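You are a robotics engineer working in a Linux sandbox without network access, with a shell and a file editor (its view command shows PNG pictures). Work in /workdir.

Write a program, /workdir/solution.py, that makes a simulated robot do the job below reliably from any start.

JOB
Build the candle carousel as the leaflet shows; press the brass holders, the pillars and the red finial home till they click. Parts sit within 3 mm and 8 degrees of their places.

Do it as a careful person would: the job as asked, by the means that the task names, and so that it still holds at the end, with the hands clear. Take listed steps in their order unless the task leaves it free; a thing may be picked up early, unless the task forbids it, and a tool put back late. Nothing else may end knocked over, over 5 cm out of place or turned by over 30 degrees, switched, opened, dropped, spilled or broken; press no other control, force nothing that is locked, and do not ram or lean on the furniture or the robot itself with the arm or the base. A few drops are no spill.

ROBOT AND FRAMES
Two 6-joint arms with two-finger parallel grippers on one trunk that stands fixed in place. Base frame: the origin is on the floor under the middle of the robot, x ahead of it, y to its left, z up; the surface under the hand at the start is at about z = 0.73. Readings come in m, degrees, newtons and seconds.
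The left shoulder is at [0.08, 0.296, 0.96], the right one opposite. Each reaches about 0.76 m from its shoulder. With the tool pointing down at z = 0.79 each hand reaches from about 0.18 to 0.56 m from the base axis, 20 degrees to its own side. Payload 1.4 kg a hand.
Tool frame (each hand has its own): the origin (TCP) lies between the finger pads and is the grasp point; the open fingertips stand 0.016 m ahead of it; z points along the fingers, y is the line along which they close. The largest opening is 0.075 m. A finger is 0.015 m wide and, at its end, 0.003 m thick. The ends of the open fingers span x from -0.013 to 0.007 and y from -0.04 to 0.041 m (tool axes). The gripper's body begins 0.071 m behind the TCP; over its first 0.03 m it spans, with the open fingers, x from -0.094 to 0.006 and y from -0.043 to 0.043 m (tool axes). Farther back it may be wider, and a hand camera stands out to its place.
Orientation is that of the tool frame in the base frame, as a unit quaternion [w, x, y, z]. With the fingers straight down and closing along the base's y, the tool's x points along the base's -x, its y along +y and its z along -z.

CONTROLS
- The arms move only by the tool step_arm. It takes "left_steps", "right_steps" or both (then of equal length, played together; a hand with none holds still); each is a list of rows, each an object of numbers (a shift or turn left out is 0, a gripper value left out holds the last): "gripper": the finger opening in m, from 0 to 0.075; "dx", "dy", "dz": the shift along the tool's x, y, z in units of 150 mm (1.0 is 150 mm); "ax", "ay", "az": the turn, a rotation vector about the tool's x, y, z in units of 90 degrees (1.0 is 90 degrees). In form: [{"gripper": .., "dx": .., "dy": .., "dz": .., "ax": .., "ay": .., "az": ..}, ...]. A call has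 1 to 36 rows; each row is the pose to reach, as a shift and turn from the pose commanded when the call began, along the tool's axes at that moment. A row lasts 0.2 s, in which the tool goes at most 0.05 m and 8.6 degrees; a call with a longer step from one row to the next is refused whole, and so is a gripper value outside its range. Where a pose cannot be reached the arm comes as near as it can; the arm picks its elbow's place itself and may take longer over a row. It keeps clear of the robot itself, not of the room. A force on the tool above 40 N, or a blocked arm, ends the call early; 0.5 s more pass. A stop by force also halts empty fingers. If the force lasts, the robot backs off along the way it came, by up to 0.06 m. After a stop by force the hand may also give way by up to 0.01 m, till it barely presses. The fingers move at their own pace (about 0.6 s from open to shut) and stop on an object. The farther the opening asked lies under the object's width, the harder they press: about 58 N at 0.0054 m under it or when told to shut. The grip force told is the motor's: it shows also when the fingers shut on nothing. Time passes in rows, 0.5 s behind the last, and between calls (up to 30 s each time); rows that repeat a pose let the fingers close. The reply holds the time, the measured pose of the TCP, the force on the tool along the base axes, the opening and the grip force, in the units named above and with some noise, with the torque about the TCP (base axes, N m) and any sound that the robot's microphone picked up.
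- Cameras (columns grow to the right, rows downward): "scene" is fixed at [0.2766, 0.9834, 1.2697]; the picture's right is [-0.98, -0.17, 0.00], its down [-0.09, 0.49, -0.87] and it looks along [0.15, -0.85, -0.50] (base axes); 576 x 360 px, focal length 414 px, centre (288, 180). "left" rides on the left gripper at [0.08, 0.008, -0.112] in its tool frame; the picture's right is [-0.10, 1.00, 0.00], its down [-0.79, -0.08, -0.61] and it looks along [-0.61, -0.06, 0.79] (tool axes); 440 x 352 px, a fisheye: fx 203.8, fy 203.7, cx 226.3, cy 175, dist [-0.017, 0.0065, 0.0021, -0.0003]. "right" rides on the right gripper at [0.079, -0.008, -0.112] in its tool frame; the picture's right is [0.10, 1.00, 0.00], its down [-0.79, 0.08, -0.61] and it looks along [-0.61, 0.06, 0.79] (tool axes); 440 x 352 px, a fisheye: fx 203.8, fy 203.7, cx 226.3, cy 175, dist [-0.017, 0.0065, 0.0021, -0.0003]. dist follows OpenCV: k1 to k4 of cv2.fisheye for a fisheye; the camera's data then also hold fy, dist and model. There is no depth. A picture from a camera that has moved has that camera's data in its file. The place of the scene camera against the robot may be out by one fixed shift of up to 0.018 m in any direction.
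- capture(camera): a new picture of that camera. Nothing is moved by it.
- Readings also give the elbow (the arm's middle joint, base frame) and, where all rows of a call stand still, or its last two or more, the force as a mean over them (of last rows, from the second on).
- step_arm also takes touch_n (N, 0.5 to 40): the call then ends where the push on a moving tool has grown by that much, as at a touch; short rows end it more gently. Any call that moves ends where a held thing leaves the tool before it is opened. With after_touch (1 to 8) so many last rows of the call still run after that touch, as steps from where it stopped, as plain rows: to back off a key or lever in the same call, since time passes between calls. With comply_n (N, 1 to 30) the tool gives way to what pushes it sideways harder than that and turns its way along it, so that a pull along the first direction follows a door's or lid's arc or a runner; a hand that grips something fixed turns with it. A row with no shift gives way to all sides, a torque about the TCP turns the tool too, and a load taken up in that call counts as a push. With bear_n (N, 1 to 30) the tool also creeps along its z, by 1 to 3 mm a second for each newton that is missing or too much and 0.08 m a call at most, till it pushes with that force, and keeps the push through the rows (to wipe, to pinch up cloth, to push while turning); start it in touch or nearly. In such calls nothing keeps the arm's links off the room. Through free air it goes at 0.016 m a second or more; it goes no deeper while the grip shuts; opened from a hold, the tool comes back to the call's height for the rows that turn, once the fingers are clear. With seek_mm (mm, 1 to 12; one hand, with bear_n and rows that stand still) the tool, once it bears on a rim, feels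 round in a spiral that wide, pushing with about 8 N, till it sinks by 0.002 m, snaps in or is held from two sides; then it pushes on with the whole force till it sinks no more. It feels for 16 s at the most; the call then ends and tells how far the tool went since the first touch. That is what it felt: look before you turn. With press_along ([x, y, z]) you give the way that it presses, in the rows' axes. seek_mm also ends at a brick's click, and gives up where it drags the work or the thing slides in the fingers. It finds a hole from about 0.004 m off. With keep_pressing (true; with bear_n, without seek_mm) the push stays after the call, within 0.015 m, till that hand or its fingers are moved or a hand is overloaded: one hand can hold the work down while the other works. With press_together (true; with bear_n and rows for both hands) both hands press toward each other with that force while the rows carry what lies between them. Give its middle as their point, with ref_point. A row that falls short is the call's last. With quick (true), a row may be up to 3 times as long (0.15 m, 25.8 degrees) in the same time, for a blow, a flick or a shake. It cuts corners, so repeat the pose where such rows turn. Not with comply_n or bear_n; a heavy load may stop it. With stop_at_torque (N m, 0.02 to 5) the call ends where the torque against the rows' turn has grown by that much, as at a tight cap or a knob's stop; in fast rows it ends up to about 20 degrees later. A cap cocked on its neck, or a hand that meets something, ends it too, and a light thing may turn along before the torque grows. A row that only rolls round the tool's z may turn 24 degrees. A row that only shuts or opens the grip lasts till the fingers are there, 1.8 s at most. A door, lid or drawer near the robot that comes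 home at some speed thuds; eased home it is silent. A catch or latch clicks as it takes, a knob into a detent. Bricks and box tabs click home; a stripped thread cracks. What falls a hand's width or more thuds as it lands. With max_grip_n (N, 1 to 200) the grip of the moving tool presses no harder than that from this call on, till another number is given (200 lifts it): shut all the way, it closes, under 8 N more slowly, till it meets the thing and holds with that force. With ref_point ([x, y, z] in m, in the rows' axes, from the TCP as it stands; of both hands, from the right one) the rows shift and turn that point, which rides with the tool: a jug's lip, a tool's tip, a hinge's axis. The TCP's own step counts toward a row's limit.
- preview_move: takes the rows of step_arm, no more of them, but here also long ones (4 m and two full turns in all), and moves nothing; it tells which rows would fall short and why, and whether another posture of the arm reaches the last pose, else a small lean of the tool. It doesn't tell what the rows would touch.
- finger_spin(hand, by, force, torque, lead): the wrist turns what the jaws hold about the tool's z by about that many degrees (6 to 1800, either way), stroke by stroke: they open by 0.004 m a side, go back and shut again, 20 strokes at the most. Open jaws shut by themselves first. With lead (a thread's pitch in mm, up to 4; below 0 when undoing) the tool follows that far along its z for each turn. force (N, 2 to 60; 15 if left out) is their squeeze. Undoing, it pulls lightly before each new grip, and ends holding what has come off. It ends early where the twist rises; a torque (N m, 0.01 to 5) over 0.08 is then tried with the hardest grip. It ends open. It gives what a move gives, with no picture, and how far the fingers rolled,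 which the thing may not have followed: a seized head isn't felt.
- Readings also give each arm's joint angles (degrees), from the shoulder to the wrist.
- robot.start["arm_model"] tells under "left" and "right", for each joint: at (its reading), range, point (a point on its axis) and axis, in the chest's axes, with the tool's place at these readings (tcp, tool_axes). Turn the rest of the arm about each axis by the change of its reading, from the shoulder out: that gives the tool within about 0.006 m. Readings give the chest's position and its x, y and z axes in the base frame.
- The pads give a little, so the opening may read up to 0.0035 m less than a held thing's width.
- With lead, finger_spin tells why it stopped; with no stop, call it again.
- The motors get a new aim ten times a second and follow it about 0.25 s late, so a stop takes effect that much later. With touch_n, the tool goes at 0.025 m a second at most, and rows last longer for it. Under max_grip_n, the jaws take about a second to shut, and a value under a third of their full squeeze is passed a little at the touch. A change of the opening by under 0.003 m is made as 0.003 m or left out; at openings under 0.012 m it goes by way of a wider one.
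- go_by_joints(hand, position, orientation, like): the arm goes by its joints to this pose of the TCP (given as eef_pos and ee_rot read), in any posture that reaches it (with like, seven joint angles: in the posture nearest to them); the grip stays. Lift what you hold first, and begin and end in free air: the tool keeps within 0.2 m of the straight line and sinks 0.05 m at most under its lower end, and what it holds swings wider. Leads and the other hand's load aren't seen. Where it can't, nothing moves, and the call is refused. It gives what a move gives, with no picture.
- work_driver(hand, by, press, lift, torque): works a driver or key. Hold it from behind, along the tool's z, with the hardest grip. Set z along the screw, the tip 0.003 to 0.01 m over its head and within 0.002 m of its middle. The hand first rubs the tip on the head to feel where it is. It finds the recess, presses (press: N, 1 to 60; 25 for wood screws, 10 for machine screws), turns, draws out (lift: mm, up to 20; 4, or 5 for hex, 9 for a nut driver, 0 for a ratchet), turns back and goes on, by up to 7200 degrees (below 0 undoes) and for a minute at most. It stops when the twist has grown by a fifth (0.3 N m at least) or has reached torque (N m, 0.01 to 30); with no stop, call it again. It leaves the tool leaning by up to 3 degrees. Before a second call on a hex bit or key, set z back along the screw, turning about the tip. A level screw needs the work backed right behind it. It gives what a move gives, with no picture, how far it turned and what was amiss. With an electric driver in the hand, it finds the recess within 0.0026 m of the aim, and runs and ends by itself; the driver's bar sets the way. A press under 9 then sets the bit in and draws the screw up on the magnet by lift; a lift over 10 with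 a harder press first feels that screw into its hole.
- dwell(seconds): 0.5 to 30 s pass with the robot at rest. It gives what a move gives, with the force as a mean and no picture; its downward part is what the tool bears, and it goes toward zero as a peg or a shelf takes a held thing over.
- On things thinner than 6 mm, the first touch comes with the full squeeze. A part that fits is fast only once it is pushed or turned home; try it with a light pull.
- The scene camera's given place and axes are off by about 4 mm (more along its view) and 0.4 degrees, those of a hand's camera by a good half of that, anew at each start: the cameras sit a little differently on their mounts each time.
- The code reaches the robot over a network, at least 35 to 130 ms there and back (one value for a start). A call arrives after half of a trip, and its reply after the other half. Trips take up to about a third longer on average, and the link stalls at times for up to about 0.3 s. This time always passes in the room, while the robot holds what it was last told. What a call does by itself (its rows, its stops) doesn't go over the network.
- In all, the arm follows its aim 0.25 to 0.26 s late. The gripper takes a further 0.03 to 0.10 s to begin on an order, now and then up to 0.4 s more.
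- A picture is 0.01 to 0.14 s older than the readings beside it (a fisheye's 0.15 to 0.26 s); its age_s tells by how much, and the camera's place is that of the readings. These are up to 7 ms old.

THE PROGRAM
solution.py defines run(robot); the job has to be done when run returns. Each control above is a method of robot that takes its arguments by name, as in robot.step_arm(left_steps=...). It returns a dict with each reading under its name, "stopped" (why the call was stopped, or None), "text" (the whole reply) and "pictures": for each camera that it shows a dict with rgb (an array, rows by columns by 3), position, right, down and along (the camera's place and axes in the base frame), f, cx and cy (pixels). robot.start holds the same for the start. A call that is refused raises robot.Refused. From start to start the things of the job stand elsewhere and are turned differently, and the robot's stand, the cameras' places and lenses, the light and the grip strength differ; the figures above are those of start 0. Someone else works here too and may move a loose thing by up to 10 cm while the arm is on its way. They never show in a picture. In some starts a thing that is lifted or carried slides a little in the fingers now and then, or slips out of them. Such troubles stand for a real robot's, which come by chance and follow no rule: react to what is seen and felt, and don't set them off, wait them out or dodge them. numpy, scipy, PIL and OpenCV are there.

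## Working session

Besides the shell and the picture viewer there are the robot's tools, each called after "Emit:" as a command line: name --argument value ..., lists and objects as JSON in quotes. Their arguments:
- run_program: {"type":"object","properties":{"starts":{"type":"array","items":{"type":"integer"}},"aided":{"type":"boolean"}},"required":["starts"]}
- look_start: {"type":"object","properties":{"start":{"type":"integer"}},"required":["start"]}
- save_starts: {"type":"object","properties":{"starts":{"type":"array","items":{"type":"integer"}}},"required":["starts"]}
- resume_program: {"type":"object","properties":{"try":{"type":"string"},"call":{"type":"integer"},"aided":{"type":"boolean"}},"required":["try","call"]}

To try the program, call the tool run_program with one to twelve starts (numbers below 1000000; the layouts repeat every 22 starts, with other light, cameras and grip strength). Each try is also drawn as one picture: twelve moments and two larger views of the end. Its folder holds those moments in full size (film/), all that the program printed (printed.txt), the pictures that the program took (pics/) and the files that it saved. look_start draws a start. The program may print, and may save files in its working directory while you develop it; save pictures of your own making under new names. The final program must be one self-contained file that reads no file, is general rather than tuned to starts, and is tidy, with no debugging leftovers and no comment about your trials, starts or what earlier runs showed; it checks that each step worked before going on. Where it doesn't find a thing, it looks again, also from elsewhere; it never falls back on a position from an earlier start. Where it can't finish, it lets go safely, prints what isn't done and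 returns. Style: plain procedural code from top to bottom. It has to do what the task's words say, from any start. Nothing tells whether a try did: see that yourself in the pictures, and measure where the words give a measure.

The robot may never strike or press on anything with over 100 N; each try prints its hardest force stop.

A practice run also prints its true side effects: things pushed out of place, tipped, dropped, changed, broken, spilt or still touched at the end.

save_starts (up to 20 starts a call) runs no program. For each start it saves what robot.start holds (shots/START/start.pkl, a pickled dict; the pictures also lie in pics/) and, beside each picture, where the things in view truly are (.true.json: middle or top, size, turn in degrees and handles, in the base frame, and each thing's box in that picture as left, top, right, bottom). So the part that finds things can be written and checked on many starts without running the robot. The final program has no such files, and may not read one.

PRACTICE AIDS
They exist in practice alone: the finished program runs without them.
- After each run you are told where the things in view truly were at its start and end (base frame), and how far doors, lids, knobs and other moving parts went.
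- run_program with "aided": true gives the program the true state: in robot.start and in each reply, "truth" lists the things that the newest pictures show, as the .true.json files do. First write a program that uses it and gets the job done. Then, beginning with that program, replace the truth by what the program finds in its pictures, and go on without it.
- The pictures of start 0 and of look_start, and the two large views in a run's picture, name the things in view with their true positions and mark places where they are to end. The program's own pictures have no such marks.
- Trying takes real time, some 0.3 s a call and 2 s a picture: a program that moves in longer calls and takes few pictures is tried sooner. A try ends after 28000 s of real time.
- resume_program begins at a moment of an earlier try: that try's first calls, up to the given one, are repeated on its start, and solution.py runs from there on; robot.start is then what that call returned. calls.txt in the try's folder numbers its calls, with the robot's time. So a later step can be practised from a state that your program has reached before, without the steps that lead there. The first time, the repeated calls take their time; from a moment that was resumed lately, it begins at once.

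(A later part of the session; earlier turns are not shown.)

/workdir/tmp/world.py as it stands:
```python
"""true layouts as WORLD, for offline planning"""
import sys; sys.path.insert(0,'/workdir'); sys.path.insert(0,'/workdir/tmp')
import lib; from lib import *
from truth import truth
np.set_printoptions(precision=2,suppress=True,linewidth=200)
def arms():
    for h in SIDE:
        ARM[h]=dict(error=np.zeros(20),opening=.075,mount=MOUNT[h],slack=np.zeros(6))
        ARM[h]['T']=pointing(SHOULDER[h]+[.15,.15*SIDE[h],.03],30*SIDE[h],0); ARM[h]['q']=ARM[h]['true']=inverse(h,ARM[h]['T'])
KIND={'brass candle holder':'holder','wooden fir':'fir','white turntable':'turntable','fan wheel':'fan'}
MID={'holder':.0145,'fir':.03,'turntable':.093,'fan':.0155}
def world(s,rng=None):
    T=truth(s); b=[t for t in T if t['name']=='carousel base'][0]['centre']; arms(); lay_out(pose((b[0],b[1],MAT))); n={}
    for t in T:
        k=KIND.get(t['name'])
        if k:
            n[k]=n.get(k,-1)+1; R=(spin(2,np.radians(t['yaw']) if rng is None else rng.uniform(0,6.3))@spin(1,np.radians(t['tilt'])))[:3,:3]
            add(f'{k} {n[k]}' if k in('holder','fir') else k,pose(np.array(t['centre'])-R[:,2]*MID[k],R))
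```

```bash
cd /workdir && sed -n 1,330p src/85_handle.py
```

```text
# ---------------------------------------------------------------- taking a part and laying it down

def holding(hand, name):
    width = GRIPS[WORLD[name]['kind']][0] / 1000
    return max(width - .005, .002) < ARM[hand]['opening'] < width + .011


def raised(T, height):
    return pose(UP * height) @ T


def in_grip(hand, name, shift, rotation):
    """The covariance of a held part's pose: it slides along the pads, and turns most easily about the line between them."""
    R, arm, turns = where(hand)[:3, :3], np.eye(6), (rotation, 2 * rotation, rotation)
    arm[:3, 3:] = np.cross(np.eye(3), where(name)[:3, 3] - apply(where(hand), PAD)).T
    if WORLD[name]['kind'] == 'crossbar':
        along = unit(np.cross(R[:, 1], np.cross(where(name)[:3, 1], R[:, 1])))
        R, turns = np.column_stack([along, R[:, 1], np.cross(along, R[:, 1])]), (1 if flat(hand) else rotation, 2 * rotation, .7)
    A = arm @ block_diag(R, R)
    return A @ spread((shift, .7, shift), turns) @ A.T


def flat(hand):
    """Whether the pads lie flat on the crossbar's sides."""
    return ARM[hand]['opening'] < .024


def true_up(hand, name):
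    """Sets a crossbar that is measured askew between the pads square to them."""
    pad = where(hand) @ pose(PAD)
    R = (inv(pad) @ where(name))[:3, :3]
    axis, square = (R[:, 0], R[:, 0] * [0, 1, 0]) if flat(hand) else (R[:, 1], R[:, 1] * [1, 0, 1])
    if WORLD[name]['kind'] == 'crossbar' and angle(axis, square) > 2.5:
        put(name, pad @ pose(R=aligned(axis, square)) @ inv(pad) @ where(name))


def standoff(hand, name, T):
    """The pose from which the open hand goes straight to the tool pose T."""
    options = np.array([backed(T, length) for length in (.045, .055, .07, .085, .1)])
    Q = inverse(hand, options)
    gap = room(hand, Q, hand_balls(opening_for(name)), obstacles(hand, other_arm=False))
    return options[np.argmax(np.minimum(gap, .012) - (leeway(Q) < 1) - 1e-4 * np.arange(len(Q)))]


def let_go(robot, hand, name, parent):
    """Opens the fingers and draws them back; the part now rides on its new parent."""
    grip(robot, hand, opening_for(name))
    add(name, where(name), parent)
    glide(robot, hand, standoff(hand, name, where(hand)), .014)


def lose(robot, name):
    """Forgets where a part was, and looks for it. Meanwhile the hands keep clear of that place, as it may be there after all."""
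    near = middle(name)
    say('LOST', name, rel(name))  #D
    if WORLD[name]['parent'] not in SIDE:
        SHUNNED.extend(body for body in bodies(('seen', 'solid')) if body['names'][0] == name)
    del WORLD[name]
    for hand in SIDE:
        if where(hand)[2, 3] < MAT + .12 and room(hand, ARM[hand]['true'][None], own_balls(hand), obstacles(hand))[0] < .02:
            glide(robot, hand, backed(where(hand), .04), .014)
    survey(robot, near=near)
    SHUNNED.clear()


def widest(hand, name, T):
    """The widest opening with which the hand can safely come to the tool pose T. It may come nearer to the ground than to other things."""
    Q = inverse(hand, np.array([backed(T, length) for length in (0, .02, .045)]))
    scene = [dict(body, T=raised(body['T'], -.008 * (body['colour'] in ('mat', 'table')))) for body in obstacles(hand, [name], False)]
    openings = opening_for(name) + np.array([.024, .016, .008, .004, 0])
    gap = np.array([room(hand, Q, hand_balls(opening), scene).min() for opening in openings])
    return openings[np.argmax(gap >= np.minimum(gap[-1] - .0005, (openings - GRIPS[WORLD[name]['kind']][0] / 1000) / 2).clip(max=.01))]


def square_up(name, T):
    """Turns the frame of a round part about its axis until the tool pose T closes along its y."""
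    if WORLD[name]['kind'] not in ('crossbar', 'turntable', 'fan'):
        x, y, _ = T[:3, 1] @ where(name)[:3, :3]
        put(name, where(name) @ spin(2, np.arctan2(y, x) - np.pi / 2))


def approach(robot, name, seats, detour):
    """Brings an open hand before a part and has a close look; returns the hand and its pose for the grip, or None."""
    thing, side_looks = WORLD[name], 0
    for _ in range(6):
        cost, hand, T = plan(name, seats, detour)
        say('  plan', name, rel(name), 'cost %.1f' % cost, hand, '' if hand is None else lean_of(inv(where(name)) @ T))  #D
        if hand is None:
            break
        square_up(name, T)
        hold, before = inv(where(name)) @ T, where(name)
        make_room(robot, hand)
        if not go(robot, hand, standoff(hand, name, T), widest(hand, name, T)):
            TRIED.setdefault(name, []).append(T)
            continue
        view = look(robot, hand, bare=True)
        found = still_there(name, view) or hidden(name, view) or thing['seat']
        if found and thing['lead'] < .15 and not side_looks:
            side_looks, found, hand = 1, look_closer(robot, name), None
        if not found:
            TRIED.setdefault(name, []).append(T)
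            lose(robot, name)
            break
        if thing['kind'] in ('turntable', 'crossbar'):
            options = where(name) @ likes(thing['kind']) @ hold
        else:
            options = [pose(where(name)[:3, 3], aligned(before[:3, 2], where(name)[:3, 2]) @ before[:3, :3]) @ hold]
        kept = min(options, key=lambda option: norm(change(T, option)))
        if hand and norm(change(T, kept) * [1, 1, 1, .08, .08, .08]) < .018:
            if strain(hand, name, kept, .04) + min(choose(hand, name, hold[None], seats, detour)[0][0], TUMBLE) < cost + 1:
                return hand, kept
    return None, None


def regard(hand, name, views):
    """Measures a held part anew, from several guesses at how it has slid or turned between the pads. Returns the share of its edges found.
    A large turn is believed only if it fits well."""
    kind, pad = WORLD[name]['kind'], where(hand) @ pose(PAD)
    true_up(hand, name)
    slides = pose(np.outer((0, -.01, -.005, .005, .01, .015, .02), unit(pad[:3, 1] * pad[2, 1] - UP)))
    tips = pad @ spin(1, np.radians([-6, 6] if kind == 'crossbar' and len(views) > 1 else [])) @ inv(pad)
    examine(name, views, np.vstack([slides, tips]) @ where(name), in_grip(hand, name, 2, 2.5))
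    share, before, small = fit({name: in_grip(hand, name, 1, 1)}, views), where(name), kind in ('holder', 'fir', 'finial')
    if share < .45 and (small or len(views) > 1):
        turns = np.radians(range(0, 360, 20) if small else (0, -15, 15, -30, 30))
        examine(name, views, pad @ spin(1, turns) @ inv(pad) @ before, in_grip(hand, name, 4, 4))
        if angle(before[:3, 2], where(name)[:3, 2]) > 20 and fit({name: in_grip(hand, name, 1, 1)}, views) < max(share + .1, .55 * small):
            put(name, before)
    return fit({name: in_grip(hand, name, 1, 1)}, views)


def take(robot, name, seats, detour):
    """Grips a part, and lifts it unless it is already in its seat; returns the hand that has it, or None."""
    thing = WORLD[name]
    hand, T = approach(robot, name, seats, detour)
    if hand is None:
        return None
    TRIED.setdefault(name, []).append(T)
    hold = inv(where(name)) @ T
    if norm(change(where(hand), standoff(hand, name, T)) * [1, 1, 1, .08, .08, .08]) > .006:
        glide(robot, hand, standoff(hand, name, T), .014)
    glide(robot, hand, backed(T, .002))
    view = look(robot, hand)
    start = where(name)  #D
    share = fit({name: spread((1.5, 1.5, .7), 1.5)}, [view] + thing['views'][:1])
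    total, area = cover(name, [view], [evidence(view, (name,))])
    say('  at', name, 'share %.2f cover %.2f' % (share, total / (area + 30)), mm(change(start, where(name))).round(1), 'miss', (apply(inv(T), apply(where(hand), PAD)) - PAD) * 1000)  #D
    if area > 60 and total < 0 and share < .3:
        lose(robot, name)
        return None
    if (apply(inv(T), apply(where(hand), PAD)) - PAD)[2] < -.008:
        glide(robot, hand, standoff(hand, name, T), .014)
        return None
    settle(robot, hand, PAD, apply(where(name) @ hold, PAD), np.full(3, .0016), 3)
    opening = min(ARM[hand]['opening'], WIDE)
    grip(robot, hand, 0)
    if not holding(hand, name):
        say('  MISSED', name, ARM[hand]['opening'])  #D
        grip(robot, hand, opening)
        lose(robot, name)
        return None
    G = inv(where(hand)) @ where(name)
    G[1, 3] -= apply(G, apply(hold, PAD))[1]
    add(name, where(hand) @ G, hand)
    thing['views'] = []
    if not thing['seat']:
        del TRIED[name]
        thing['boldness'] = 0
        glide(robot, hand, raised(where(hand), .04))
    view = look(robot, hand, touched=bool(thing['seat']))
    if holding(hand, name):
        thing['share'] = regard(hand, name, [view])
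    say('  held', name, 'opening %.1f share %.2f' % (ARM[hand]['opening'] * 1000, thing['share']), 'moved', mm(change(G, thing['T'])).round(1), lean_of(inv(thing['T'])))  #D
    rekeep(1)  #D
    return hand


def within_reach(hand, T):
    q = inverse(hand, T)
    return leeway(q) > -4 and room(hand, q[None], hand_balls(ARM[hand]['opening']), obstacles(hand, other_arm=False))[0] > -.004


def lay_down(robot, hand, name, goal):
    """Puts the part down at a rest on the mat."""
    if not go(robot, hand, raised(goal @ inv(WORLD[name]['T']), .025)):
        return False
    view = look(robot, hand)
    if not holding(hand, name):
        return False
    regard(hand, name, [view])
    T = raised(goal @ inv(WORLD[name]['T']), .002)
    if angle(T[:3, 2], where(hand)[:3, 2]) > 20 or not within_reach(hand, T):
        say('  rest out of reach', lean_of(inv(WORLD[name]['T'])))  #D
        return False
    glide(robot, hand, T, .005)
    low = goal[2, 3] + resting(WORLD[name]['kind'], where(name)[:3, :3]) - resting(WORLD[name]['kind'], goal[:3, :3])
    settle(robot, hand, WORLD[name]['T'][:3, 3], np.r_[where(name)[:2, 3], low + .0005], np.array([.01, .01, .001]), 2)
    let_go(robot, hand, name, None)
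    say('  laid', name, rel(name))  #D
    view = look(robot, hand)
    if not still_there(name, view) and not hidden(name, view):
        lose(robot, name)
    return True


# ---------------------------------------------------------------- seating a part

SNAPS = ('holder', 'pillar', 'finial')
FLEX = np.array([900, 600, 900, 300, 300, 300])


def seat_pose(seat):
    parent, place = seat
    return where(parent) @ pose(np.array(place) / 1000)


def offset(name, seat):
    return apply(inv(seat_pose(seat)), where(name)[:3, 3])


def follow_turntable(views, turning=True, tip=None):
    """The seated turntable turns at a breath, and leans in its bearing as far as the crossbar lets it."""
    T, lean = where('turntable'), .3 if seated('crossbar') else 2.5
    if 'crossbar' in WORLD and threaded('crossbar') and not seated('crossbar'):
        put('turntable', pose(T[:3, 3], aligned(T[:3, 2], middle('crossbar') - T[:3, 3]) @ T[:3, :3]))
        lean = .8
    fit({'turntable': spread((.3, .3, .1), (lean, lean, .1))}, views, wide=True)
    if turning:
        face_holes(views, tip)
        fit({'turntable': spread((.3, .3, .1), (lean / 3, lean / 3, 4))}, views)


def follow_base(views):
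    """Searches more widely for a base that is not where it was."""
    before, share = where('base'), fit({'base': spread((.5, .5, .01), (.01, .01, .3))}, views)
    if share < .3:
        found = [fit({'base': spread((reach, reach, .01), (.01, .01, 5))}, views, wide=True) for reach in (25, 15, 5)][-1]
        say('   BASE share %.2f -> %.2f' % (share, found), mm(change(before, where('base'))).round(1))  #D
        if found < share + .2:
            put('base', before)


def measure(robot, hand, name, seat, touched=False):
    """Measures the held part and its seat with both cameras. A part that shows worse than before may have slid in the fingers."""
    thing, views = WORLD[name], [look(robot, h, touched=touched) for h in (hand, OTHER[hand])]
    if touched:
        follow_base(views)
    true_up(hand, name)
    free = {name: in_grip(hand, name, 1.5, 2.5), 'base': spread((1, 1, .01), (.01, .01, 1.5))}
    if seat[0] == 'turntable' or thing['kind'] == 'crossbar':
        follow_turntable(views, thing['kind'] == 'fir', where(name)[:3, 3] if offset(name, seat)[2] < .005 else None)
        free['turntable'] = spread((.3, .3, .1), (.5, .5, 3))
    free.update({view['hand']: view['cov'] + spread(1.5, .3) for view in views})
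    share = fit(free, views, wide=touched)
    if share < max(.35, thing['share'] - .15) and holding(hand, name):
        regard(hand, name, views)
        share = fit(free, views)
    thing['share'] = share
    rekeep(2)  #D
    say('   measure %.2f' % share, 'off', (offset(name, seat) * 1000).round(1), 'tilt', D((inv(seat_pose(seat)) @ where(name))[:2, 2]).round(1), 'F', ARM[hand]['force'].round(0), 'TT', D(where('turntable')[:2, 2]).round(1) if 'turntable' in free else '', 'yaw %.1f open %.1f' % (D(change(squared(name, seat, 0), where(name))[5]), ARM[hand]['opening'] * 1000) if thing['kind'] == 'crossbar' else '')  #D


def squared(name, seat, height):
    """The part's pose when it is set square above its seat."""
    T, R = seat_pose(seat), where(name)[:3, :3]
    if WORLD[name]['kind'] == 'crossbar':
        R = (where('base') @ spin(1, WORLD[name]['roll']) @ spin(2, np.pi * (R[:, 1] @ where('base')[:3, 1] < 0)))[:3, :3]
    else:
        R = aligned(R[:, 2], T[:3, 2]) @ R
    return pose(apply(T, UP * height), R)


def rims(kind, seat):
    """The rims that a part meets on its way down. For each: the seat to aim at, the rim's height above it, the part's points that meet it,
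    and how far these must lie under it to have passed."""
    entry, tip, spindle = GRIPS[kind][3] / 1000, np.zeros((1, 3)), ('turntable', (0, 0, 135 - SPINDLE))
    if kind == 'crossbar':
        return [(spindle, entry, tip, .0055), (spindle, .0185, tip, .0014), (seat, .014, np.array([(x, y, 0) for x, y in PILLAR_HOLES]) / 1000, .003)]
    return [(seat, entry, tip, .0035 if kind == 'fir' else .0022)]


def above(name, rim):
    place, entry, feet, _ = rim
    return apply(inv(seat_pose(place)) @ where(name), feet)[:, 2].max() - entry


def threaded(name):
    return WORLD[name]['kind'] == 'crossbar' and WORLD[name]['seat'] is not None


def rims_passed(name, seat):
    kind = WORLD[name]['kind']
    stages, play = rims(kind, seat), .02 if threaded(name) else .005 if kind in ('fir', 'holder', 'pillar', 'finial') else .009
    return (norm(offset(name, stages[0][0])[:2]) < play) * np.cumprod([above(name, rim) < -rim[3] for rim in stages]).sum()


def aim(robot, hand, name, rim, aside):
    """Sets the part just above a rim, such that a turn of the shoulder alone lands it there."""
    place, entry, feet, _ = rim
    arc = jacobian(hand, ARM[hand]['true'], where(name)[:3, 3])[:3, 1]
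    for _ in range(2):
        targets = apply(squared(name, place, entry), feet) + aside + arc * np.clip(above(name, rim), .001, .005 if len(feet) == 1 else .0015) / arc[2]
        settle(robot, hand, apply(WORLD[name]['T'], feet), targets, np.array([.0004, .0004, .002]) + .0003 * (len(feet) - 1), 3)
    say('   aimed', ((apply(where(name), feet) - arc * above(name, rim) / arc[2] - apply(squared(name, place, entry), feet)) * 1000)[:, :2].round(1).ravel(), 'from %.1f' % (above(name, rim) * 1000))  #D


def loading(hand, q, point):
    """By how much the motors' aims must lead for each newton with which a point of the tool is to press straight down."""
    return -jacobian(hand, q, point)[2] * (1 / STIFFNESS + 1 / FLEX)


def push(robot, hand, name, drop, depth, forces, count, vigour=.2):
    """Lands the part from the height `drop`, then pushes it down by `depth` with a growing force while the wrist wobbles."""
    arm, lag = ARM[hand], friction(hand, ARM[hand]['true'])
    J, load = jacobian(hand, arm['true'], where(name)[:3, 3])[:3], loading(hand, arm['true'], where(name)[:3, 3])
    start, land = arm['q'] + arm['sag'] + JOINT[1] * lag, -JOINT[1] * max(drop, 0) / J[2, 1]
    Q = [start + land * f for f in (0, .25, .5, .75, 1, 1, 1) if drop > 0]
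    if depth > .008:
        sink = inverse(hand, raised(where(hand), -depth)) - arm['true']
        start = start + (1 - JOINT[1]) * lag * np.clip(sink / np.radians(1), -1, 1)
    else:
        ease_of = np.diag([.01, 1, .05, 1, 1, .05])
        sink = ease_of @ J.T @ np.linalg.solve(J @ ease_of @ J.T + 1e-4 * np.eye(3), -UP * depth)
    for i, (f, force) in enumerate(zip(np.linspace(0, 1, count), np.linspace(*forces, count))):
        growth = min(1.5 * f, 1) if drop > 0 else 1
        swing = (lag + growth * (.6 * lag + vigour * min(force, 10) * norm(J.T) / STIFFNESS)) * (i < count - 1)
        twisting = (WORLD[name]['kind'] == 'crossbar') * np.cos(i * 2.1)
        Q.append(start + land + sink * f + force * load + swing * [0, 0, 0, np.cos(i * np.pi / 2), np.sin(i * np.pi / 2), twisting])
    done = command(robot, hand, np.array(Q))
    say('   pushed %.0f N' % forces[1], 'reads', (offset_now(name) * 1000).round(1), 'F', arm['force'].round(0))  #D
```

```bash
cd /workdir && sed -n 330,500p src/85_handle.py; cat src/87_turn.py src/90_run.py
```

```text
    say('   pushed %.0f N' % forces[1], 'reads', (offset_now(name) * 1000).round(1), 'F', arm['force'].round(0))  #D
    relax(robot, hand)
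    return done


def relax(robot, hand):
    """Takes the load off the arm where it is."""
    arm = ARM[hand]
    command(robot, hand, np.linspace(arm['aim'], arm['q'] + arm['sag'] - .5 * JOINT[1] * friction(hand, arm['true']), 4)[1:])


def enter(robot, hand, name, seat):
    """Works the part past each rim on its way; tells whether it did. It is never lifted back over a rim."""
    thing, kind, landed = WORLD[name], WORLD[name]['kind'], False
    stages, tries = rims(kind, seat), [0, 0, 0]
    while holding(hand, name) and (stage := rims_passed(name, seat)) < len(stages) and tries[stage] < 6:
        rim, tries[stage], thing['seat'] = stages[stage], tries[stage] + 1, seat if stage else None
        place, entry, _, depth = rim
        vigour = min(.05 + .15 * tries[stage], .7) if kind in ('holder', 'pillar') else .2
        astray = not stage and norm(offset(name, place)[:2]) > .004
        if landed and kind != 'crossbar' and not astray and above(name, rim) < (-.001 if kind == 'fir' else -.0003):
            landed = False
            push(robot, hand, name, 0, .003, (3, 8), 12, (vigour + .2) / 2)
        else:
            if astray and above(name, rim) < .001:
                glide(robot, hand, raised(where(hand), .004 - above(name, rim)))
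            T = squared(name, place, entry + (.001 if stage == 2 else .006)) @ inv(thing['T'])
            if not within_reach(hand, T):
                say('   out of reach', D(inverse(hand, T)).round(), lean_of(inv(thing['T'])))  #D
                break
            glide(robot, hand, T)
            measure(robot, hand, name, seat)
            if rims_passed(name, seat) != stage or not holding(hand, name) or max(above(name, rim), norm(offset(name, place)[:2])) > .014:
                continue
            landed, forces = True, ((0, 1.5), (1, 3), (1, 3))[stage] if kind == 'crossbar' else (1, 4)
            aim(robot, hand, name, rim, RNG.standard_normal(3) * [.0007, .0007, 0] * (tries[stage] > 2))
            push(robot, hand, name, above(name, rim) + .0015, max(depth - .0015, .002), forces, 16, vigour)
            if above(name, rim) > .002:
                thing['share'] = 1
        measure(robot, hand, name, seat, True)
    return holding(hand, name) and rims_passed(name, seat) == len(stages)


def lower(robot, hand, name, seat):
    """Lets an entered part down to its seat, as far as it goes with little force."""
    for attempt in range(1 if WORLD[name]['kind'] == 'crossbar' else 3):
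        height = offset(name, seat)[2]
        if height < .0015 + .0005 * attempt or not holding(hand, name):
            return
        push(robot, hand, name, 0, height, (1, 3 + 2 * attempt), int(8 + 500 * height))
        measure(robot, hand, name, seat, True)


def clicked():
    return any('snap' in sound or 'click' in sound for sound in SOUNDS)


def press(robot, hand, name):
    """Presses harder and harder until the part clicks."""
    WORLD[name]['presses'] += 1
    for forces in ((2, 9), (6, 15), (10, 21), (14, 27), (18, 32))[:3 + WORLD[name]['presses']]:
        if clicked() or not holding(hand, name) or not push(robot, hand, name, 0, .003, forces, 9):
            return


def surroundings(name, seat):
    """Points around the places where a part meets its seat."""
    around = np.array([(x, y, z) for x, y in ((.01, 0), (-.01, 0), (0, .01), (0, -.01)) for z in (.002, .012, .03)])
    stages = rims(WORLD[name]['kind'], seat)
    return apply(seat_pose(seat), np.vstack([around + foot + UP * entry for _, entry, feet, _ in stages[::2] for foot in feet]))


def inspect(robot, hand, name, seat):
    """Measures a part that was let go: it is home, or where it was left. Returns the share of its edges found, and the views."""
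    kind, left, results = WORLD[name]['kind'], WORLD[name]['T'], []
    views = [look(robot, h, touched=True) for h in (hand, OTHER[hand])]
    for home in (True, False)[:1 + (offset(name, seat)[2] > .002)]:
        put(name, squared(name, seat, 0) if home else where(seat[0]) @ left)
        if seat[0] == 'turntable' or kind == 'turntable':
            follow_turntable(views, kind in ('fir', 'turntable'))
        results.append((fit({name: spread((1, 1, 3), 2 if home else 3)}, views, wide=True), where(name)))
    share, T = max(results, key=lambda result: result[0])
    put(name, T)
    rekeep(2)  #D
    say('  SEATED?', name, 'click', clicked(), 'share', *['%.2f' % r[0] for r in results], 'off', (offset(name, seat) * 1000).round(1), 'tilt', D((inv(seat_pose(seat)) @ where(name))[:2, 2]).round(1))  #D
    audit(views)  #D
    return share, views


def missing(name, views):
    """Whether the views plainly show something else where a part should be."""
    total, area = cover(name, views, [evidence(view, (name,)) for view in views])
    return area > 150 and total < -.55 * area


def check_standing(robot, views):
    """Looks again at any fir or candle that no longer shows in its seat, and searches for it if it has fallen."""
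    for name in [name for name in WORLD if WORLD[name]['kind'] in ('fir', 'candle')]:
        if seated(name) and missing(name, views):
            point = middle(name)
            say('  where is', name)  #D
            hand = min(SIDE, key=lambda h: norm(point - SHOULDER[h]))
            make_room(robot, hand)
            watch(robot, hand, point[None], point - where('base')[:3, 3] + [0, 1e-6, 0])
            views = [look(robot, hand, bare=True), look_down(robot, hand, point)]
            if WORLD[name]['kind'] == 'fir':
                follow_turntable(views)
            if missing(name, views):
                lose(robot, name)


def check(robot, hand, name, seat):
    """Finds out whether a part that was let go is home, only part of the way in, or gone."""
    thing, snaps = WORLD[name], WORLD[name]['kind'] in SNAPS
    on_spindle = thing['kind'] in ('crossbar', 'fan') and rims_passed(name, seat)
    share, views = inspect(robot, hand, name, seat)
    if not (snaps and clicked()) and (share < .4 or offset(name, seat)[2] > .0022 or snaps):
        X = surroundings(name, seat)
        watch(robot, OTHER[hand], X, X.mean(0) - (where(hand) @ ARM[hand]['mount'])[:3, 3])
        share, views = inspect(robot, hand, name, seat)
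    home = offset(name, seat)[2] < (.001 if snaps else .0025) and (not snaps or thing['presses'] > 1)
    if snaps and clicked() or on_spindle or share > .28 and norm(offset(name, seat)[:2]) < .008:
        thing.update(seat=seat, seated=home or snaps and clicked(), lead=1)
        if snaps and thing['seated']:
            put(name, squared(name, seat, 0))
    else:
        lose(robot, name)
    check_standing(robot, views)


def leave(robot, hand, name, seat):
    """Lets go of a part in its seat."""
    let_go(robot, hand, name, seat[0])
    WORLD[name]['roll'] = 0
    check(robot, hand, name, seat)


def insert(robot, hand, name, seat, goal):
    """Puts the held part into its seat, lets go and checks it. A part that does not get all the way in stays in the hand."""
    thing, other, kind = WORLD[name], OTHER[hand], WORLD[name]['kind']
    entry, T, X = GRIPS[kind][3] / 1000, goal @ inv(thing['T']), surroundings(name, seat)
    NOW['seat'] = seat  #D
    start = raised(T, entry + (.024 if leeway(inverse(hand, raised(T, entry + .024))) > 2 else .014))
    if not thing['seat'] and not go(robot, hand, start):
        return
    q = inverse(hand, T)
    ahead = [q, q + 7 * loading(hand, q, goal[:3, 3]), inverse(hand, backed(T, .05))]
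    watch(robot, other, X, X.mean(0) - (where(hand) @ ARM[hand]['mount'])[:3, 3], ahead)
    if not holding(hand, name):
        return
    SOUNDS.clear()
    thing.update(share=1, roll=(inv(where('base')) @ goal)[0, 2])
    measure(robot, hand, name, seat, True)
    now = squared(name, seat, 0) @ inv(thing['T'])
    if not rims_passed(name, seat) and norm(change(T, now) * [1, 1, 1, .08, .08, .08]) > .008 and strain(hand, name, now, entry) > 3 + strain(hand, name, T, entry):
        say('  hold changed', lean_of(inv(thing['T'])))  #D
        return
    if not enter(robot, hand, name, seat):
        thing['seat'] = seat if rims_passed(name, seat) else None
        if holding(hand, name) and not thing['seat']:
            glide(robot, hand, raised(where(hand), max(entry + .014 - offset(name, seat)[2], .005)))
        return
    if kind in SNAPS:
        park(robot, other)
        press(robot, hand, name)
    else:
        lower(robot, hand, name, seat)
    leave(robot, hand, name, seat)


# ---------------------------------------------------------------- turning the turntable

def azimuth(point):
    """Degrees about the spindle, from the side that faces the robot."""
    x, y = where('turntable')[:2, 3] - point[:2]
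    return np.degrees(np.arctan2(y, x))


def strokes(wanted):
    """Ways to turn the turntable by its spindle, best first: the hand, its poses and the turn they give."""
    foot, yaws, found = where('turntable')[:3, 3], np.arange(-70, 71, 5) * np.sign(wanted), []
    for hand in SIDE:
        for lean in (25, 35, 45, 55):
            T = pointing(foot + UP * .133, yaws, lean) @ pose(-PAD + UP * .002)
            cost = strain(hand, 'turntable', T, .005)
            for count in range(2, min(int(round(abs(wanted) / 5)), 24) + 1):
                for first in range(len(yaws) - count):
                    worst = cost[first:first + count + 1].max()
                    if worst < 3:
                        found.append((worst - count / 8, hand, T[first:first + count + 1], 5 * count * np.sign(wanted)))
    return [way[1:] for way in sorted(found, key=lambda way: way[0])]


def turn_spindle(robot, hand, T, turned):
    """One stroke: takes the spindle lightly at the first of the poses T and lets go at the last."""
    make_room(robot, hand)
    if not go(robot, hand, backed(T[0], .05), WIDE):
        return False
    follow_turntable([look(robot, hand, bare=True)])
    top = apply(where('turntable'), UP * .133) - where('turntable')[:3, 3]
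    start = pose(.6 * top * [1, 1, 0]) @ T[0]
    glide(robot, hand, start, opening=.04)
    settle(robot, hand, PAD, apply(start, PAD), np.array([.0025, .0025, .004]), 2)
    grip(robot, hand, 0, 5)
    say('  spindle', hand, 'opening %.1f' % (ARM[hand]['opening'] * 1000), 'F', ARM[hand]['force'])  #D
    if holding(hand, 'turntable'):
        foot, before = pose(where('turntable')[:3, 3]), where(hand)
        arc = foot @ spin(2, np.radians(np.linspace(0, turned, len(T)))) @ inv(foot) @ before
        drive(robot, hand, ease(inverse(hand, arc), .008))
        put('turntable', where('turntable') @ spin(2, change(before, where(hand))[5]))
        say('  turned %.0f' % D(change(before, where(hand))[5]), 'miss', mm(change(arc[-1], where(hand))).round(1), 'F', ARM[hand]['force'])  #D
    grip(robot, hand, .04)
    glide(robot, hand, backed(where(hand), .06), .014)
    grip(robot, hand, WIDE)
    follow_turntable([look(robot, hand, touched=True)])
    rekeep(1)  #D
    return True


def bring_hole(robot):
    """Turns the turntable until an empty hole faces the robot."""
    for _ in range(5):
        at = min([azimuth(seat_pose(seat)[:3, 3]) for seat in free_seats('fir')], key=abs)
        say('  hole at %.0f' % at)  #D
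        if abs(at) < 20 or not any(turn_spindle(robot, *way) for way in strokes(-at)[:40:8]):
            return


# ---------------------------------------------------------------- the job

STEPS = {'holder': 4, 'pillar': 2, 'turntable': 1, 'fir': 3, 'candle': 4, 'crossbar': 1, 'fan': 1, 'finial': 1}
SPINDLE = 6  # mm from the mat to the seated spindle's foot


def free_seats(kind):
    """The seats for this kind of part that are still empty, the farthest from the robot first."""
    seats = {'holder': [('base', (x, y, 11.5)) for x, y in HOLDER_HOLES],
             'pillar': [('base', (x, y, 9)) for x, y in PILLAR_HOLES],
             'turntable': [('base', (0, 0, SPINDLE))],
             'fir': [('turntable', (float(x), float(y), 27)) for x, y in FIR_HOLES],
             'candle': [('base', (x, y, 24.2)) for x, y in HOLDER_HOLES],
             'crossbar': [('base', (0, 0, 135))],
             'fan': [('turntable', (0, 0, 146))],
             'finial': [('turntable', (0, 0, 177))]}[kind]
    taken = [thing['seat'] for thing in WORLD.values() if thing['seated']]
    return sorted([seat for seat in seats if seat not in taken], key=lambda seat: seat_pose(seat)[0, 3] * (1 if kind == 'fir' else -1))


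def seat_goals(kind, seat):
    """The poses in which a part may be put into its seat. The turntable may be turned; the crossbar may be rolled, to be within reach."""
    axis, degrees = {'turntable': (2, (-15, 0, 15, 30)), 'crossbar': (1, (0, -3, -6, -9))}.get(kind, (2, (0,)))
    return seat_pose(seat) @ spin(axis, np.radians(degrees))


def carry(robot, hand, name, seat, goals, detour):
    """Brings the held part to its seat, or to a rest from which it can be taken better."""
    thing = WORLD[name]
    for _ in range(4):
        if WORLD.get(name) is not thing or thing['parent'] != hand:
            return
        if not holding(hand, name):
            break
        make_room(robot, hand)
        square_up(name, where(hand))
        G = inv(thing['T'])[None]
        if thing['seat']:
            cost, goal = seating(hand, name, G, goals)
            insert(robot, hand, name, seat, goal[0] if thing['kind'] == 'crossbar' and np.isfinite(cost[0]) else squared(name, seat, 0))
            continue
        cost, goal, final = choose(hand, name, G, goals, detour)
        if cost[0] > 7:
            cost, goal, final = choose(hand, name, G, goals, detours(name, goals))
        say('  carry', name, 'cost %.1f' % cost[0], 'to seat' if final[0] else 'to rest')  #D
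        if not np.isfinite(cost[0]):
            break
        if final[0]:
            insert(robot, hand, name, seat, goal[0])
        elif not lay_down(robot, hand, name, goal[0]):
            detour = detours(name, goals)
    if WORLD.get(name) is thing and thing['parent'] == hand:
        if thing['seat']:
            leave(robot, hand, name, seat)
        else:
            put_away(robot, hand, name)


def put_away(robot, hand, name):
    """Lays a held part down wherever that is easiest: on one of its rests, else anyhow, else below the hand once that is clear of the base."""
    say('  put away', name, holding(hand, name))  #D
    for anyhow in (False, True, True) if holding(hand, name) else ():
        G = inv(WORLD[name]['T'])
        cost, goals = laying(hand, name, G[None], free_rests(name, G if anyhow else None))
        for i in np.argsort(cost[0])[:3]:
            if holding(hand, name) and np.isfinite(cost[0, i]) and lay_down(robot, hand, name, goals[0, i]):
                return
    if holding(hand, name):
        any(go(robot, hand, pointing(in_kit(-80, SIDE[hand] * y, 150)[:3, 3], 0, 15)) for y in (260, 220, 300))
        Q = straight(hand, where(hand), raised(where(hand), TABLE - where(hand)[2, 3]), 100)
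        free = np.cumprod((room(hand, Q, own_balls(hand), obstacles(hand)) > .001) & (leeway(Q) > 0)).sum()
        drive(robot, hand, ease(np.vstack([ARM[hand]['true'], Q[:free + 1]]), .008))
        let_go(robot, hand, name, None)
    lose(robot, name)


def advance(robot, kind):
    """One go at seating a part of this kind; tells whether there is a part to go on with."""
    checkpoint(kind)  #D
    loose = [name for name in PARTS if name.split()[0] == kind and not seated(name)]
    names = [name for name in loose if name in WORLD]
    if not names:
        survey(robot)
        return any(name in WORLD for name in loose)
    names = [name for name in names if WORLD[name]['seat']][:1] or names
    if kind == 'fir' and not WORLD[names[0]]['seat']:
        bring_hole(robot)
    seat = WORLD[names[0]]['seat'] or free_seats(kind)[0]
    goals = seat_goals(kind, seat)
    cost, name = min((plan(name, goals)[0], name) for name in names)
    detour = detours(name, goals) if cost > 3.3 and not WORLD[name]['seat'] else None
    if detour is not None:
        cost, name = min((plan(name, goals, detour)[0], name) for name in names)
    say(kind.upper(), name, np.round(seat[1]), 'cost %.1f' % cost)  #D
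    if np.isfinite(cost):
        hand = take(robot, name, goals, detour)
        if hand:
            carry(robot, hand, name, seat, goals, detour)
        return True
    for name in names:
        say('  no plan', name, rel(name))  #D
        WORLD[name]['boldness'] += 1
        if not look_closer(robot, name) and not WORLD[name]['seat']:
            lose(robot, name)
    return True


def assemble(robot):
    """Works on the first step of the leaflet that is not done, for as long as there is hope."""
    goes = {kind: 8 + 5 * count for kind, count in STEPS.items()}
    while kind := next((kind for kind in STEPS if free_seats(kind)), None):
        if goes[kind] <= 0:
            print(f'Stuck at the {kind} step. Not in place:', ', '.join(name for name in PARTS if not seated(name)))
            break
        goes[kind] -= 1 if advance(robot, kind) else 10
        for arm in ARM.values():
            goes[kind], arm['jolts'] = goes[kind] - 2 * arm['jolts'], 0
    for hand in SIDE:
        park(robot, hand)


def run(robot):
    wake(robot)
    views = [find_kit(robot, hand) for hand in SIDE]
    if not all(views):
        print('Nothing is done: the kit was not found.')
        return
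    survey(robot, views)
    assemble(robot)
```

```bash
cd /workdir && (timeout 570 python tmp/sim.py 3 0.05 > tmp/o1.txt 2>&1 & timeout 570 python tmp/sim.py 0 0.05 > tmp/o2.txt 2>&1; wait); tail -n 4 tmp/o1.txt; echo; tail -n 4 tmp/o2.txt
```

```text
  File "/workdir/solution.py", line 2360, in dump
    pickle.dump(MOVES,open('moves.pkl','wb'))
                      ~~~~^^^^^^^^^^^^^^^^^^
FileNotFoundError: [Errno 2] No such file or directory: 'moves.pkl'

seated 17 of 17; robot time 1301 cpu 255 wall 291
0 truly seated 17
```

```bash
cd /workdir && timeout 570 python tmp/sim.py 3 0.05 > tmp/o1.txt 2>&1; tail -n 4 tmp/o1.txt; cat tmp/tv.sh; cat exp/full.py; sed -n 1,200p exp/debug.py | head -120
```

```text
Stuck at the candle step. Not in place: fan, crossbar, candle 1, finial
seated 13 of 17; robot time 1236 cpu 288 wall 287
3 truly seated 13
#!/bin/bash
# tv.sh RUN START_PATTERN [END_PATTERN] [width]
f=$(ls -d /workdir/runs/$1* | head -1)/trace.txt
awk -v a="$2" -v b="${3:-ZZZZ}" '$0~b{if(f)exit} $0~a{f=1} f' $f | awk '/hardest press/{match($0,/so far: [0-9]+/); k=substr($0,RSTART,RLENGTH); if(k==last && $0!~/heard|force|block|left the/) next; last=k} {print}' | grep -v "== call\|audit\|look .* fit" | tr -s ' ' | cut -c1-${4:-125}
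_run=run
RESUME=None
def run(robot):
    import traceback
    NOW['file']=open('trace.txt','w'); t=time.time(); robot=Counted(robot)
    try:
        if RESUME: load_state(RESUME); NOW['calls']=int(RESUME.split('_')[-1][:-4]); assemble(robot)
        else: _run(robot)
    except Exception: say(traceback.format_exc()); print(traceback.format_exc()[-600:])
    dump(); print('seated',sum(t['seated'] for t in WORLD.values()),'of 17; robot time %.0f'%NOW['t'],'cpu %.0f'%time.process_time(),'wall %.0f'%(time.time()-t))
import pickle,time,os
np.set_printoptions(precision=2,suppress=True,linewidth=200)
D=np.degrees; rad=np.radians
LOG=[]; NOW=dict(t=0,tag='',file=None,quiet=False)
def mm(x): return np.r_[x[:3]*1000,D(x[3:])]
def say(*a):
    if NOW['file']: print('%4.0f/%d'%(NOW['t'],len(LOG)),*a,file=NOW['file'],flush=True)
    elif not NOW['quiet']: print(*a)
def heard(hand,r):
    NOW['t']=r['time']; x=[l for l in r['text'].split('\n') if l.strip() and not l.startswith(('left_','right_','chest','time')) and 'joints allow' not in l and 'stops so far' not in l]
    if x or r['stopped']: say('   !!',hand,r['stopped'],x,'F',ARM[hand]['force'])
def keep(view,tag=''):
    slim={n:{k:v for k,v in t.items() if k!='views'}|{'views':[]} for n,t in WORLD.items()}
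    LOG.append(dict(tag=tag,view={k:(v.astype(np.uint8) if k=='image' else v) for k,v in view.items() if k!='colours'},world=pickle.loads(pickle.dumps(slim)),arm=pickle.loads(pickle.dumps(ARM))))
    if NOW['file'] and len(LOG)>3: flush(len(LOG)-4)
    return view
def flush(i):
    if LOG[i] is not None:
        with open('log.pkl','ab') as f: pickle.dump(LOG[i],f)
        LOG[i]=None
MOVES=[]
def record(hand,before,Q,reply):
    import sys
    f=sys._getframe(2); tags=[]
    while f and len(tags)<4: tags.append(f.f_code.co_name); f=f.f_back
    MOVES.append(dict(hand=hand,tags=tags,q0=before['q'],aim0=before['aim'],lag=before['lag'],sag=before['sag'],Q=Q,q1=ARM[hand]['q'],F=ARM[hand]['force'],stopped=reply['stopped'],t=reply['time'],load=[t['kind'] for t in WORLD.values() if t['parent']==hand]))
def rekeep(n):
    for l in LOG[-n:]:
        l['world']=pickle.loads(pickle.dumps({n:{k:v for k,v in t.items() if k!='views'}|{'views':[]} for n,t in WORLD.items()}))
        l['view']['T']=where(l['view']['hand'])@ARM[l['view']['hand']]['mount']
def dump():
    for i in range(len(LOG)): flush(i)
    pickle.dump(MOVES,open('moves.pkl','wb'))
cv2.setNumThreads(1)
_look=look
def look(robot,hand,bare=False,touched=False):
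    T0=where(hand); b0=where('base'); v=keep(_look(robot,hand,bare,touched),hand); x=mm(change(T0,where(hand))); b=mm(change(b0,where('base')))[[0,1,5]]
    if v['fit']<.4 or norm(x[:3])>4 or norm(b)>1: say('   look',hand,'fit %.2f'%v['fit'],'innov',x.round(1),'base',b.round(1))
    return v
def rel(name): 
    T=inv(where('kit'))@where(name); return '%s t%.0f h%.0f'%((T[:3,3]*1000).round(),angle(T[:3,2],UP),D(np.arctan2(T[1,2],T[0,2])))
def lean_of(G): return 'lean %.0f/%.0f at %s'%(D(np.arctan2(-G[2,0],-G[2,2])),D(np.arcsin(G[2,1])),(apply(G,PAD)*1000).round())
def offset_now(name): return offset(name,NOW['seat'])
def checkpoint(tag):
    if NOW['file']:
        w={n:dict(t,views=[{k:(x.astype(np.uint8) if k=='image' else x) for k,x in v.items() if k!='colours'} for v in t['views']]) for n,t in WORLD.items()}
        pickle.dump((w,ARM,RNG.bit_generator.state),open('state_%d.pkl'%NOW['calls'],'wb')); say('== call',NOW['calls'],tag)
def load_state(path):
    w,a,r=pickle.load(open(path,'rb')); WORLD.clear(); WORLD.update(w); ARM.update(a); RNG.bit_generator.state=r
    for t in WORLD.values():
        for v in t['views']:
            v['image']=v['image'].astype(np.float32); g=np.log(cv2.GaussianBlur(v['image'],(0,0),.6)+10); v['colours']=np.dstack([g[...,0]-g[...,1],g[...,1]-g[...,2],g.mean(2)])
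class Counted:
    def __init__(s,r): s.r=r; s.start=r.start; s.Refused=r.Refused
    def __getattr__(s,k):
        def f(**kw):
            NOW['calls']+=1; return getattr(s.r,k)(**kw)
        return f
NOW['calls']=0

def audit(views):
    out=[]
    for n,t in WORLD.items():
        if t['seated'] and t['kind'] not in ('holder','pillar'):
            total,area=cover(n,views,[evidence(v,(n,)) for v in views]); out.append('%s %.2f/%.0f'%(n.replace(' ',''),total/(area+30),area))
    if out: say('   audit',' '.join(out))
```

```bash
cd /workdir && sed -n 1,200p tmp/sim.py | cut -c1-220 | head -150
```

```text
"""sim.py START [slip chance] [kinds]: offline stand-in (rendered pictures, crude contact) to exercise the logic of solution.py"""
import sys,os,pickle,importlib.util,time; sys.path.insert(0,'/workdir/tmp')
os.environ['OMP_NUM_THREADS']=os.environ['OPENBLAS_NUM_THREADS']='1'
from world import *; import lib as W
N=int(sys.argv[1]); SLIP=float(sys.argv[2]) if len(sys.argv)>2 else 0; rng=np.random.default_rng(N)
d=f'/workdir/tmp/sim/sim_start{N}'; os.system(f'rm -rf {d}; mkdir -p {d}'); os.chdir(d)
spec=importlib.util.spec_from_file_location('S','/workdir/solution.py'); S=importlib.util.module_from_spec(spec); spec.loader.exec_module(S); S.calibrate=lambda *a:None
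S.checkpoint=lambda tag:None; S.flush=lambda i:S.LOG.__setitem__(i,None)
if len(sys.argv)>3:
    b=S.free_seats; S.free_seats=lambda kind: b(kind) if kind in sys.argv[3] else []
world(N%22,rng); TRUE=WORLD
def rest(n,xy,t,h):
    k=TRUE[n]['kind']; R=spin(2,h)@spin(1,rad(t)); m=R[:3,:3]@SHAPES[k][0]['middle']
    z=[z for z,ok in grounds(np.r_[xy,0][None]) if ok[0]] or [TABLE]
    add(n,pose(np.r_[xy-m[:2],z[-1]+resting(k,R[:3,:3])])@R)
def clear(n,gap=.004):
    b=load_balls(TRUE[n]['kind']); X=apply(where(n),b[:,:3])
    return min((distance(x,X)-b[:,3]).min() for x in bodies(('seen','solid'),[n]) if x['colour']!='mat')>gap
def scatter_part(n,xy,r):
    for i in range(300):
        p=xy+rng.normal(0,r+i*.0005,2); k=apply(inv(where('kit')),np.r_[p,0])
        rest(n,p,rng.choice([t for t in RESTS[TRUE[n]['kind']] if t not in(180,108)][int(TRUE[n]['kind'] in('pillar','candle','turntable')):]),rng.uniform(0,6.3))
        if clear(n) and -.2<k[0]<.1 and abs(k[1])<.38: return
for n in list(TRUE):
    if TRUE[n]['kind'] in('holder','fir','turntable'):
        t=angle(where(n)[:3,2],UP)
        if t>20:
            xy=middle(n)[:2]; t=min(RESTS[TRUE[n]['kind']],key=lambda r:abs(r-t))
            if n=='turntable': xy=apply(where(n),[0,0,.093])[:2]+[0,.063*np.sin(rad(t))]; rest(n,xy,t,-np.pi/2); continue
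            rest(n,xy,t,rng.uniform(0,6.3))
for n,xy in(('holder 3',(-120,190)),('finial',(-120,-340))):
    if n not in TRUE: add(n,np.eye(4)); scatter_part(n,in_kit(*xy)[:2,3],.04)
class R:
    class Refused(Exception): pass
    def __init__(s):
        s.start=pickle.load(open(f'/workdir/shots/{N%22}/start.pkl','rb')); s.t=0; s.q={}; s.aim={}; s.open={h:.075 for h in SIDE}; s.held={h:None for h in SIDE}; s.home=set()
        for h in SIDE: s.q[h]=s.aim[h]=read_joints(s.start,h)
        s.off={h:rng.normal(0,.012,6) for h in SIDE}; s.start=dict(s.start,**s.reply()); s.pic=s.start['pictures']
        y,x=np.mgrid[:230,:440]; s.uv=np.column_stack([x.ravel(),y.ravel()])
    def T(s,h,q=None): return forward(h,(s.q[h] if q is None else q)+s.off[h])
    def reply(s,text='',stopped=None):
        r=dict(time=s.t,text=text,stopped=stopped)
        for h in SIDE:
            q=D(s.q[h]); g=-SIDE[h]; T=forward(h,s.q[h]); ARM[h]['T']=s.T(h)
            r.update({h+'_joint angles':[g*q[0],q[1],0,q[2],q[3],g*q[4]+90,g*q[5]],h+'_eef_pos':T[:3,3],h+'_ee_rot':np.roll(Rotation.from_matrix(T[:3,:3]).as_quat(),1),h+'_opening':s.open[h],h+'_wrist_force':[0,0,0]})
        return r
    def capture(s,camera):
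        v=develop(s.pic[camera]); v['T']=s.T(camera)@MOUNT[camera]; eye=v['T'][:3,3]; Dd=rays(v,s.uv); sc=bodies(VISIBLE); best=np.full(len(Dd),np.inf); col=np.tile(MATERIALS['room'][:3],(len(Dd),1))
        for b in sc:
            t=hit(b,eye,Dd); i=np.nonzero(t<best)[0]; best[i]=t[i]; col[i]=MATERIALS[b['colour']][:3]
            Y=apply(inv(b['T']),eye+Dd[i]*t[i,None])
            for x,y,z,r in b['holes']: col[i[(np.hypot(Y[:,0]-x,Y[:,1]-y)<r)&(abs(Y[:,2]-z)<1e-4)],2]-=.9
        g=col[:,2]+np.log(170)-(col[:,0]-col[:,1])/3; im=np.zeros((352,440,3),np.float32)
        im[:230]=(np.exp(np.column_stack([g+col[:,0],g,g-col[:,1]]))-10).reshape(230,440,3)
        return dict(pictures={camera:dict(s.pic[camera],rgb=np.clip(cv2.GaussianBlur(im,(0,0),.6)+rng.normal(0,1.5,im.shape),0,255).astype(np.uint8))})
    def dwell(s,seconds): s.t+=seconds; return s.reply()
    def preview_move(s,**kw): return s.reply()
    def go_by_joints(s,hand,position,orientation,like): s.aim[hand]=s.q[hand]; return s.reply()
    def seats(s,k): return [x for x in free_seats(k) if x[0]=='base' or TRUE['turntable']['seated']]
    def step_arm(s,quick=False,max_grip_n=None,**kw):
        (h,rows_),=kw.items(); h=h[:-6]; T0=forward(h,s.aim[h]); text=''; ARM[h]['lag']=rad([.43,.53,1.09,1.29,1.1,.91]); sag=rad([0,-.26,-.19,-.07,0,0]); s.t+=.5
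        for w in rows_:
            s.t+=.2; s.aim[h]=inverse(h,T0@pose(np.array([w['dx'],w['dy'],w['dz']])*.15,turn(np.array([w['ax'],w['ay'],w['az']])*np.pi/2)))
            lag=friction(h,s.q[h]); q=np.clip(s.q[h],s.aim[h]-sag-lag,s.aim[h]-sag+lag); n=s.held[h]
            if n and not TRUE[n]['seated']:
                k=TRUE[n]['kind']; P0=s.T(h)@TRUE[n]['T']; P=s.T(h,q)@TRUE[n]['T']; entry=GRIPS[k][3]/1000
                for seat in s.seats(k):
                    o=seat_pose(seat)[:3,3]; a,b=P0[:3,3]-o,P[:3,3]-o
                    if norm(a[:2])<.012 and b[2]<entry and -.003<a[2]<entry+.03 and P0[2,2]>.95:
                        inside=a[2]<entry-.001 or norm(a[:2]+(b-a)[:2]*(a[2]-entry)/(a[2]-b[2]+1e-9))<.0017
                        if k in SNAPS and inside and (s.aim[h]-s.q[h])@(L:=loading(h,s.q[h],o))/(L@L)>12+hash((N,int(o[0]*1e4),int(o[1]*1e4)))%17 and n not in s.home: s.home.add(n); text+='heard: snap\n'
                        z=max(b[2],.003*(k in SNAPS and n not in s.home)) if inside else entry
                        P=pose(o+[0,0,z] if inside else np.r_[P0[:2,3],o[2]+z],P0[:3,:3]); q=inverse(h,P@inv(TRUE[n]['T']))-s.off[h]; break
                else:
                    if P[2,3]>.79 and rng.random()<SLIP*travel(q,s.q[h]):
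                        s.held[h]=None; scatter_part(n,P[:2,3],.03); s.aim[h]=s.q[h]; S.say('SIM dropped',n,rel(n)); return s.reply('the held thing left the tool','the held thing left the tool')
            s.q[h]=q; ARM[h]['T']=s.T(h)
            if 'gripper' in w:
                if w['gripper']>0:
                    s.open[h]=w['gripper']
                    if n:
                        s.held[h]=None; P=where(n); k=TRUE[n]['kind']; seat=TRUE[n]['seat'] or min(s.seats(k),key=lambda x:norm(offset(n,x)),default=None)
                        if seat and norm(offset(n,seat)[:2])<.012 and offset(n,seat)[2]<.06:
                            add(n,squared(n,seat,0 if k not in SNAPS else offset(n,seat)[2]),seat[0])
                            if k not in SNAPS or n in s.home: TRUE[n].update(seat=seat,seated=True)
                        else: rest(n,middle(n)[:2],min(RESTS[k],key=lambda r:abs(r-angle(P[:3,2],UP))),np.arctan2(P[1,2],P[0,2])) if k not in('fan','crossbar','turntable') else add(n,P)
                elif not n:
                    s.open[h]=0
                    for m,t in TRUE.items():
                        if t['kind'] in GRIPS:
                            b=load_balls(t['kind']); X=apply(inv(s.T(h))@where(m),b[:,:3])-PAD
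                            if (norm(X*[1,.5,1])<.013).any(): s.held[h]=m; s.open[h]=GRIPS[t['kind']][0]/1000-.001; add(m,where(m),h); break
        return s.reply(text)
S.run(R()); print(N,'truly seated',sum(t['seated'] for t in TRUE.values()))
```

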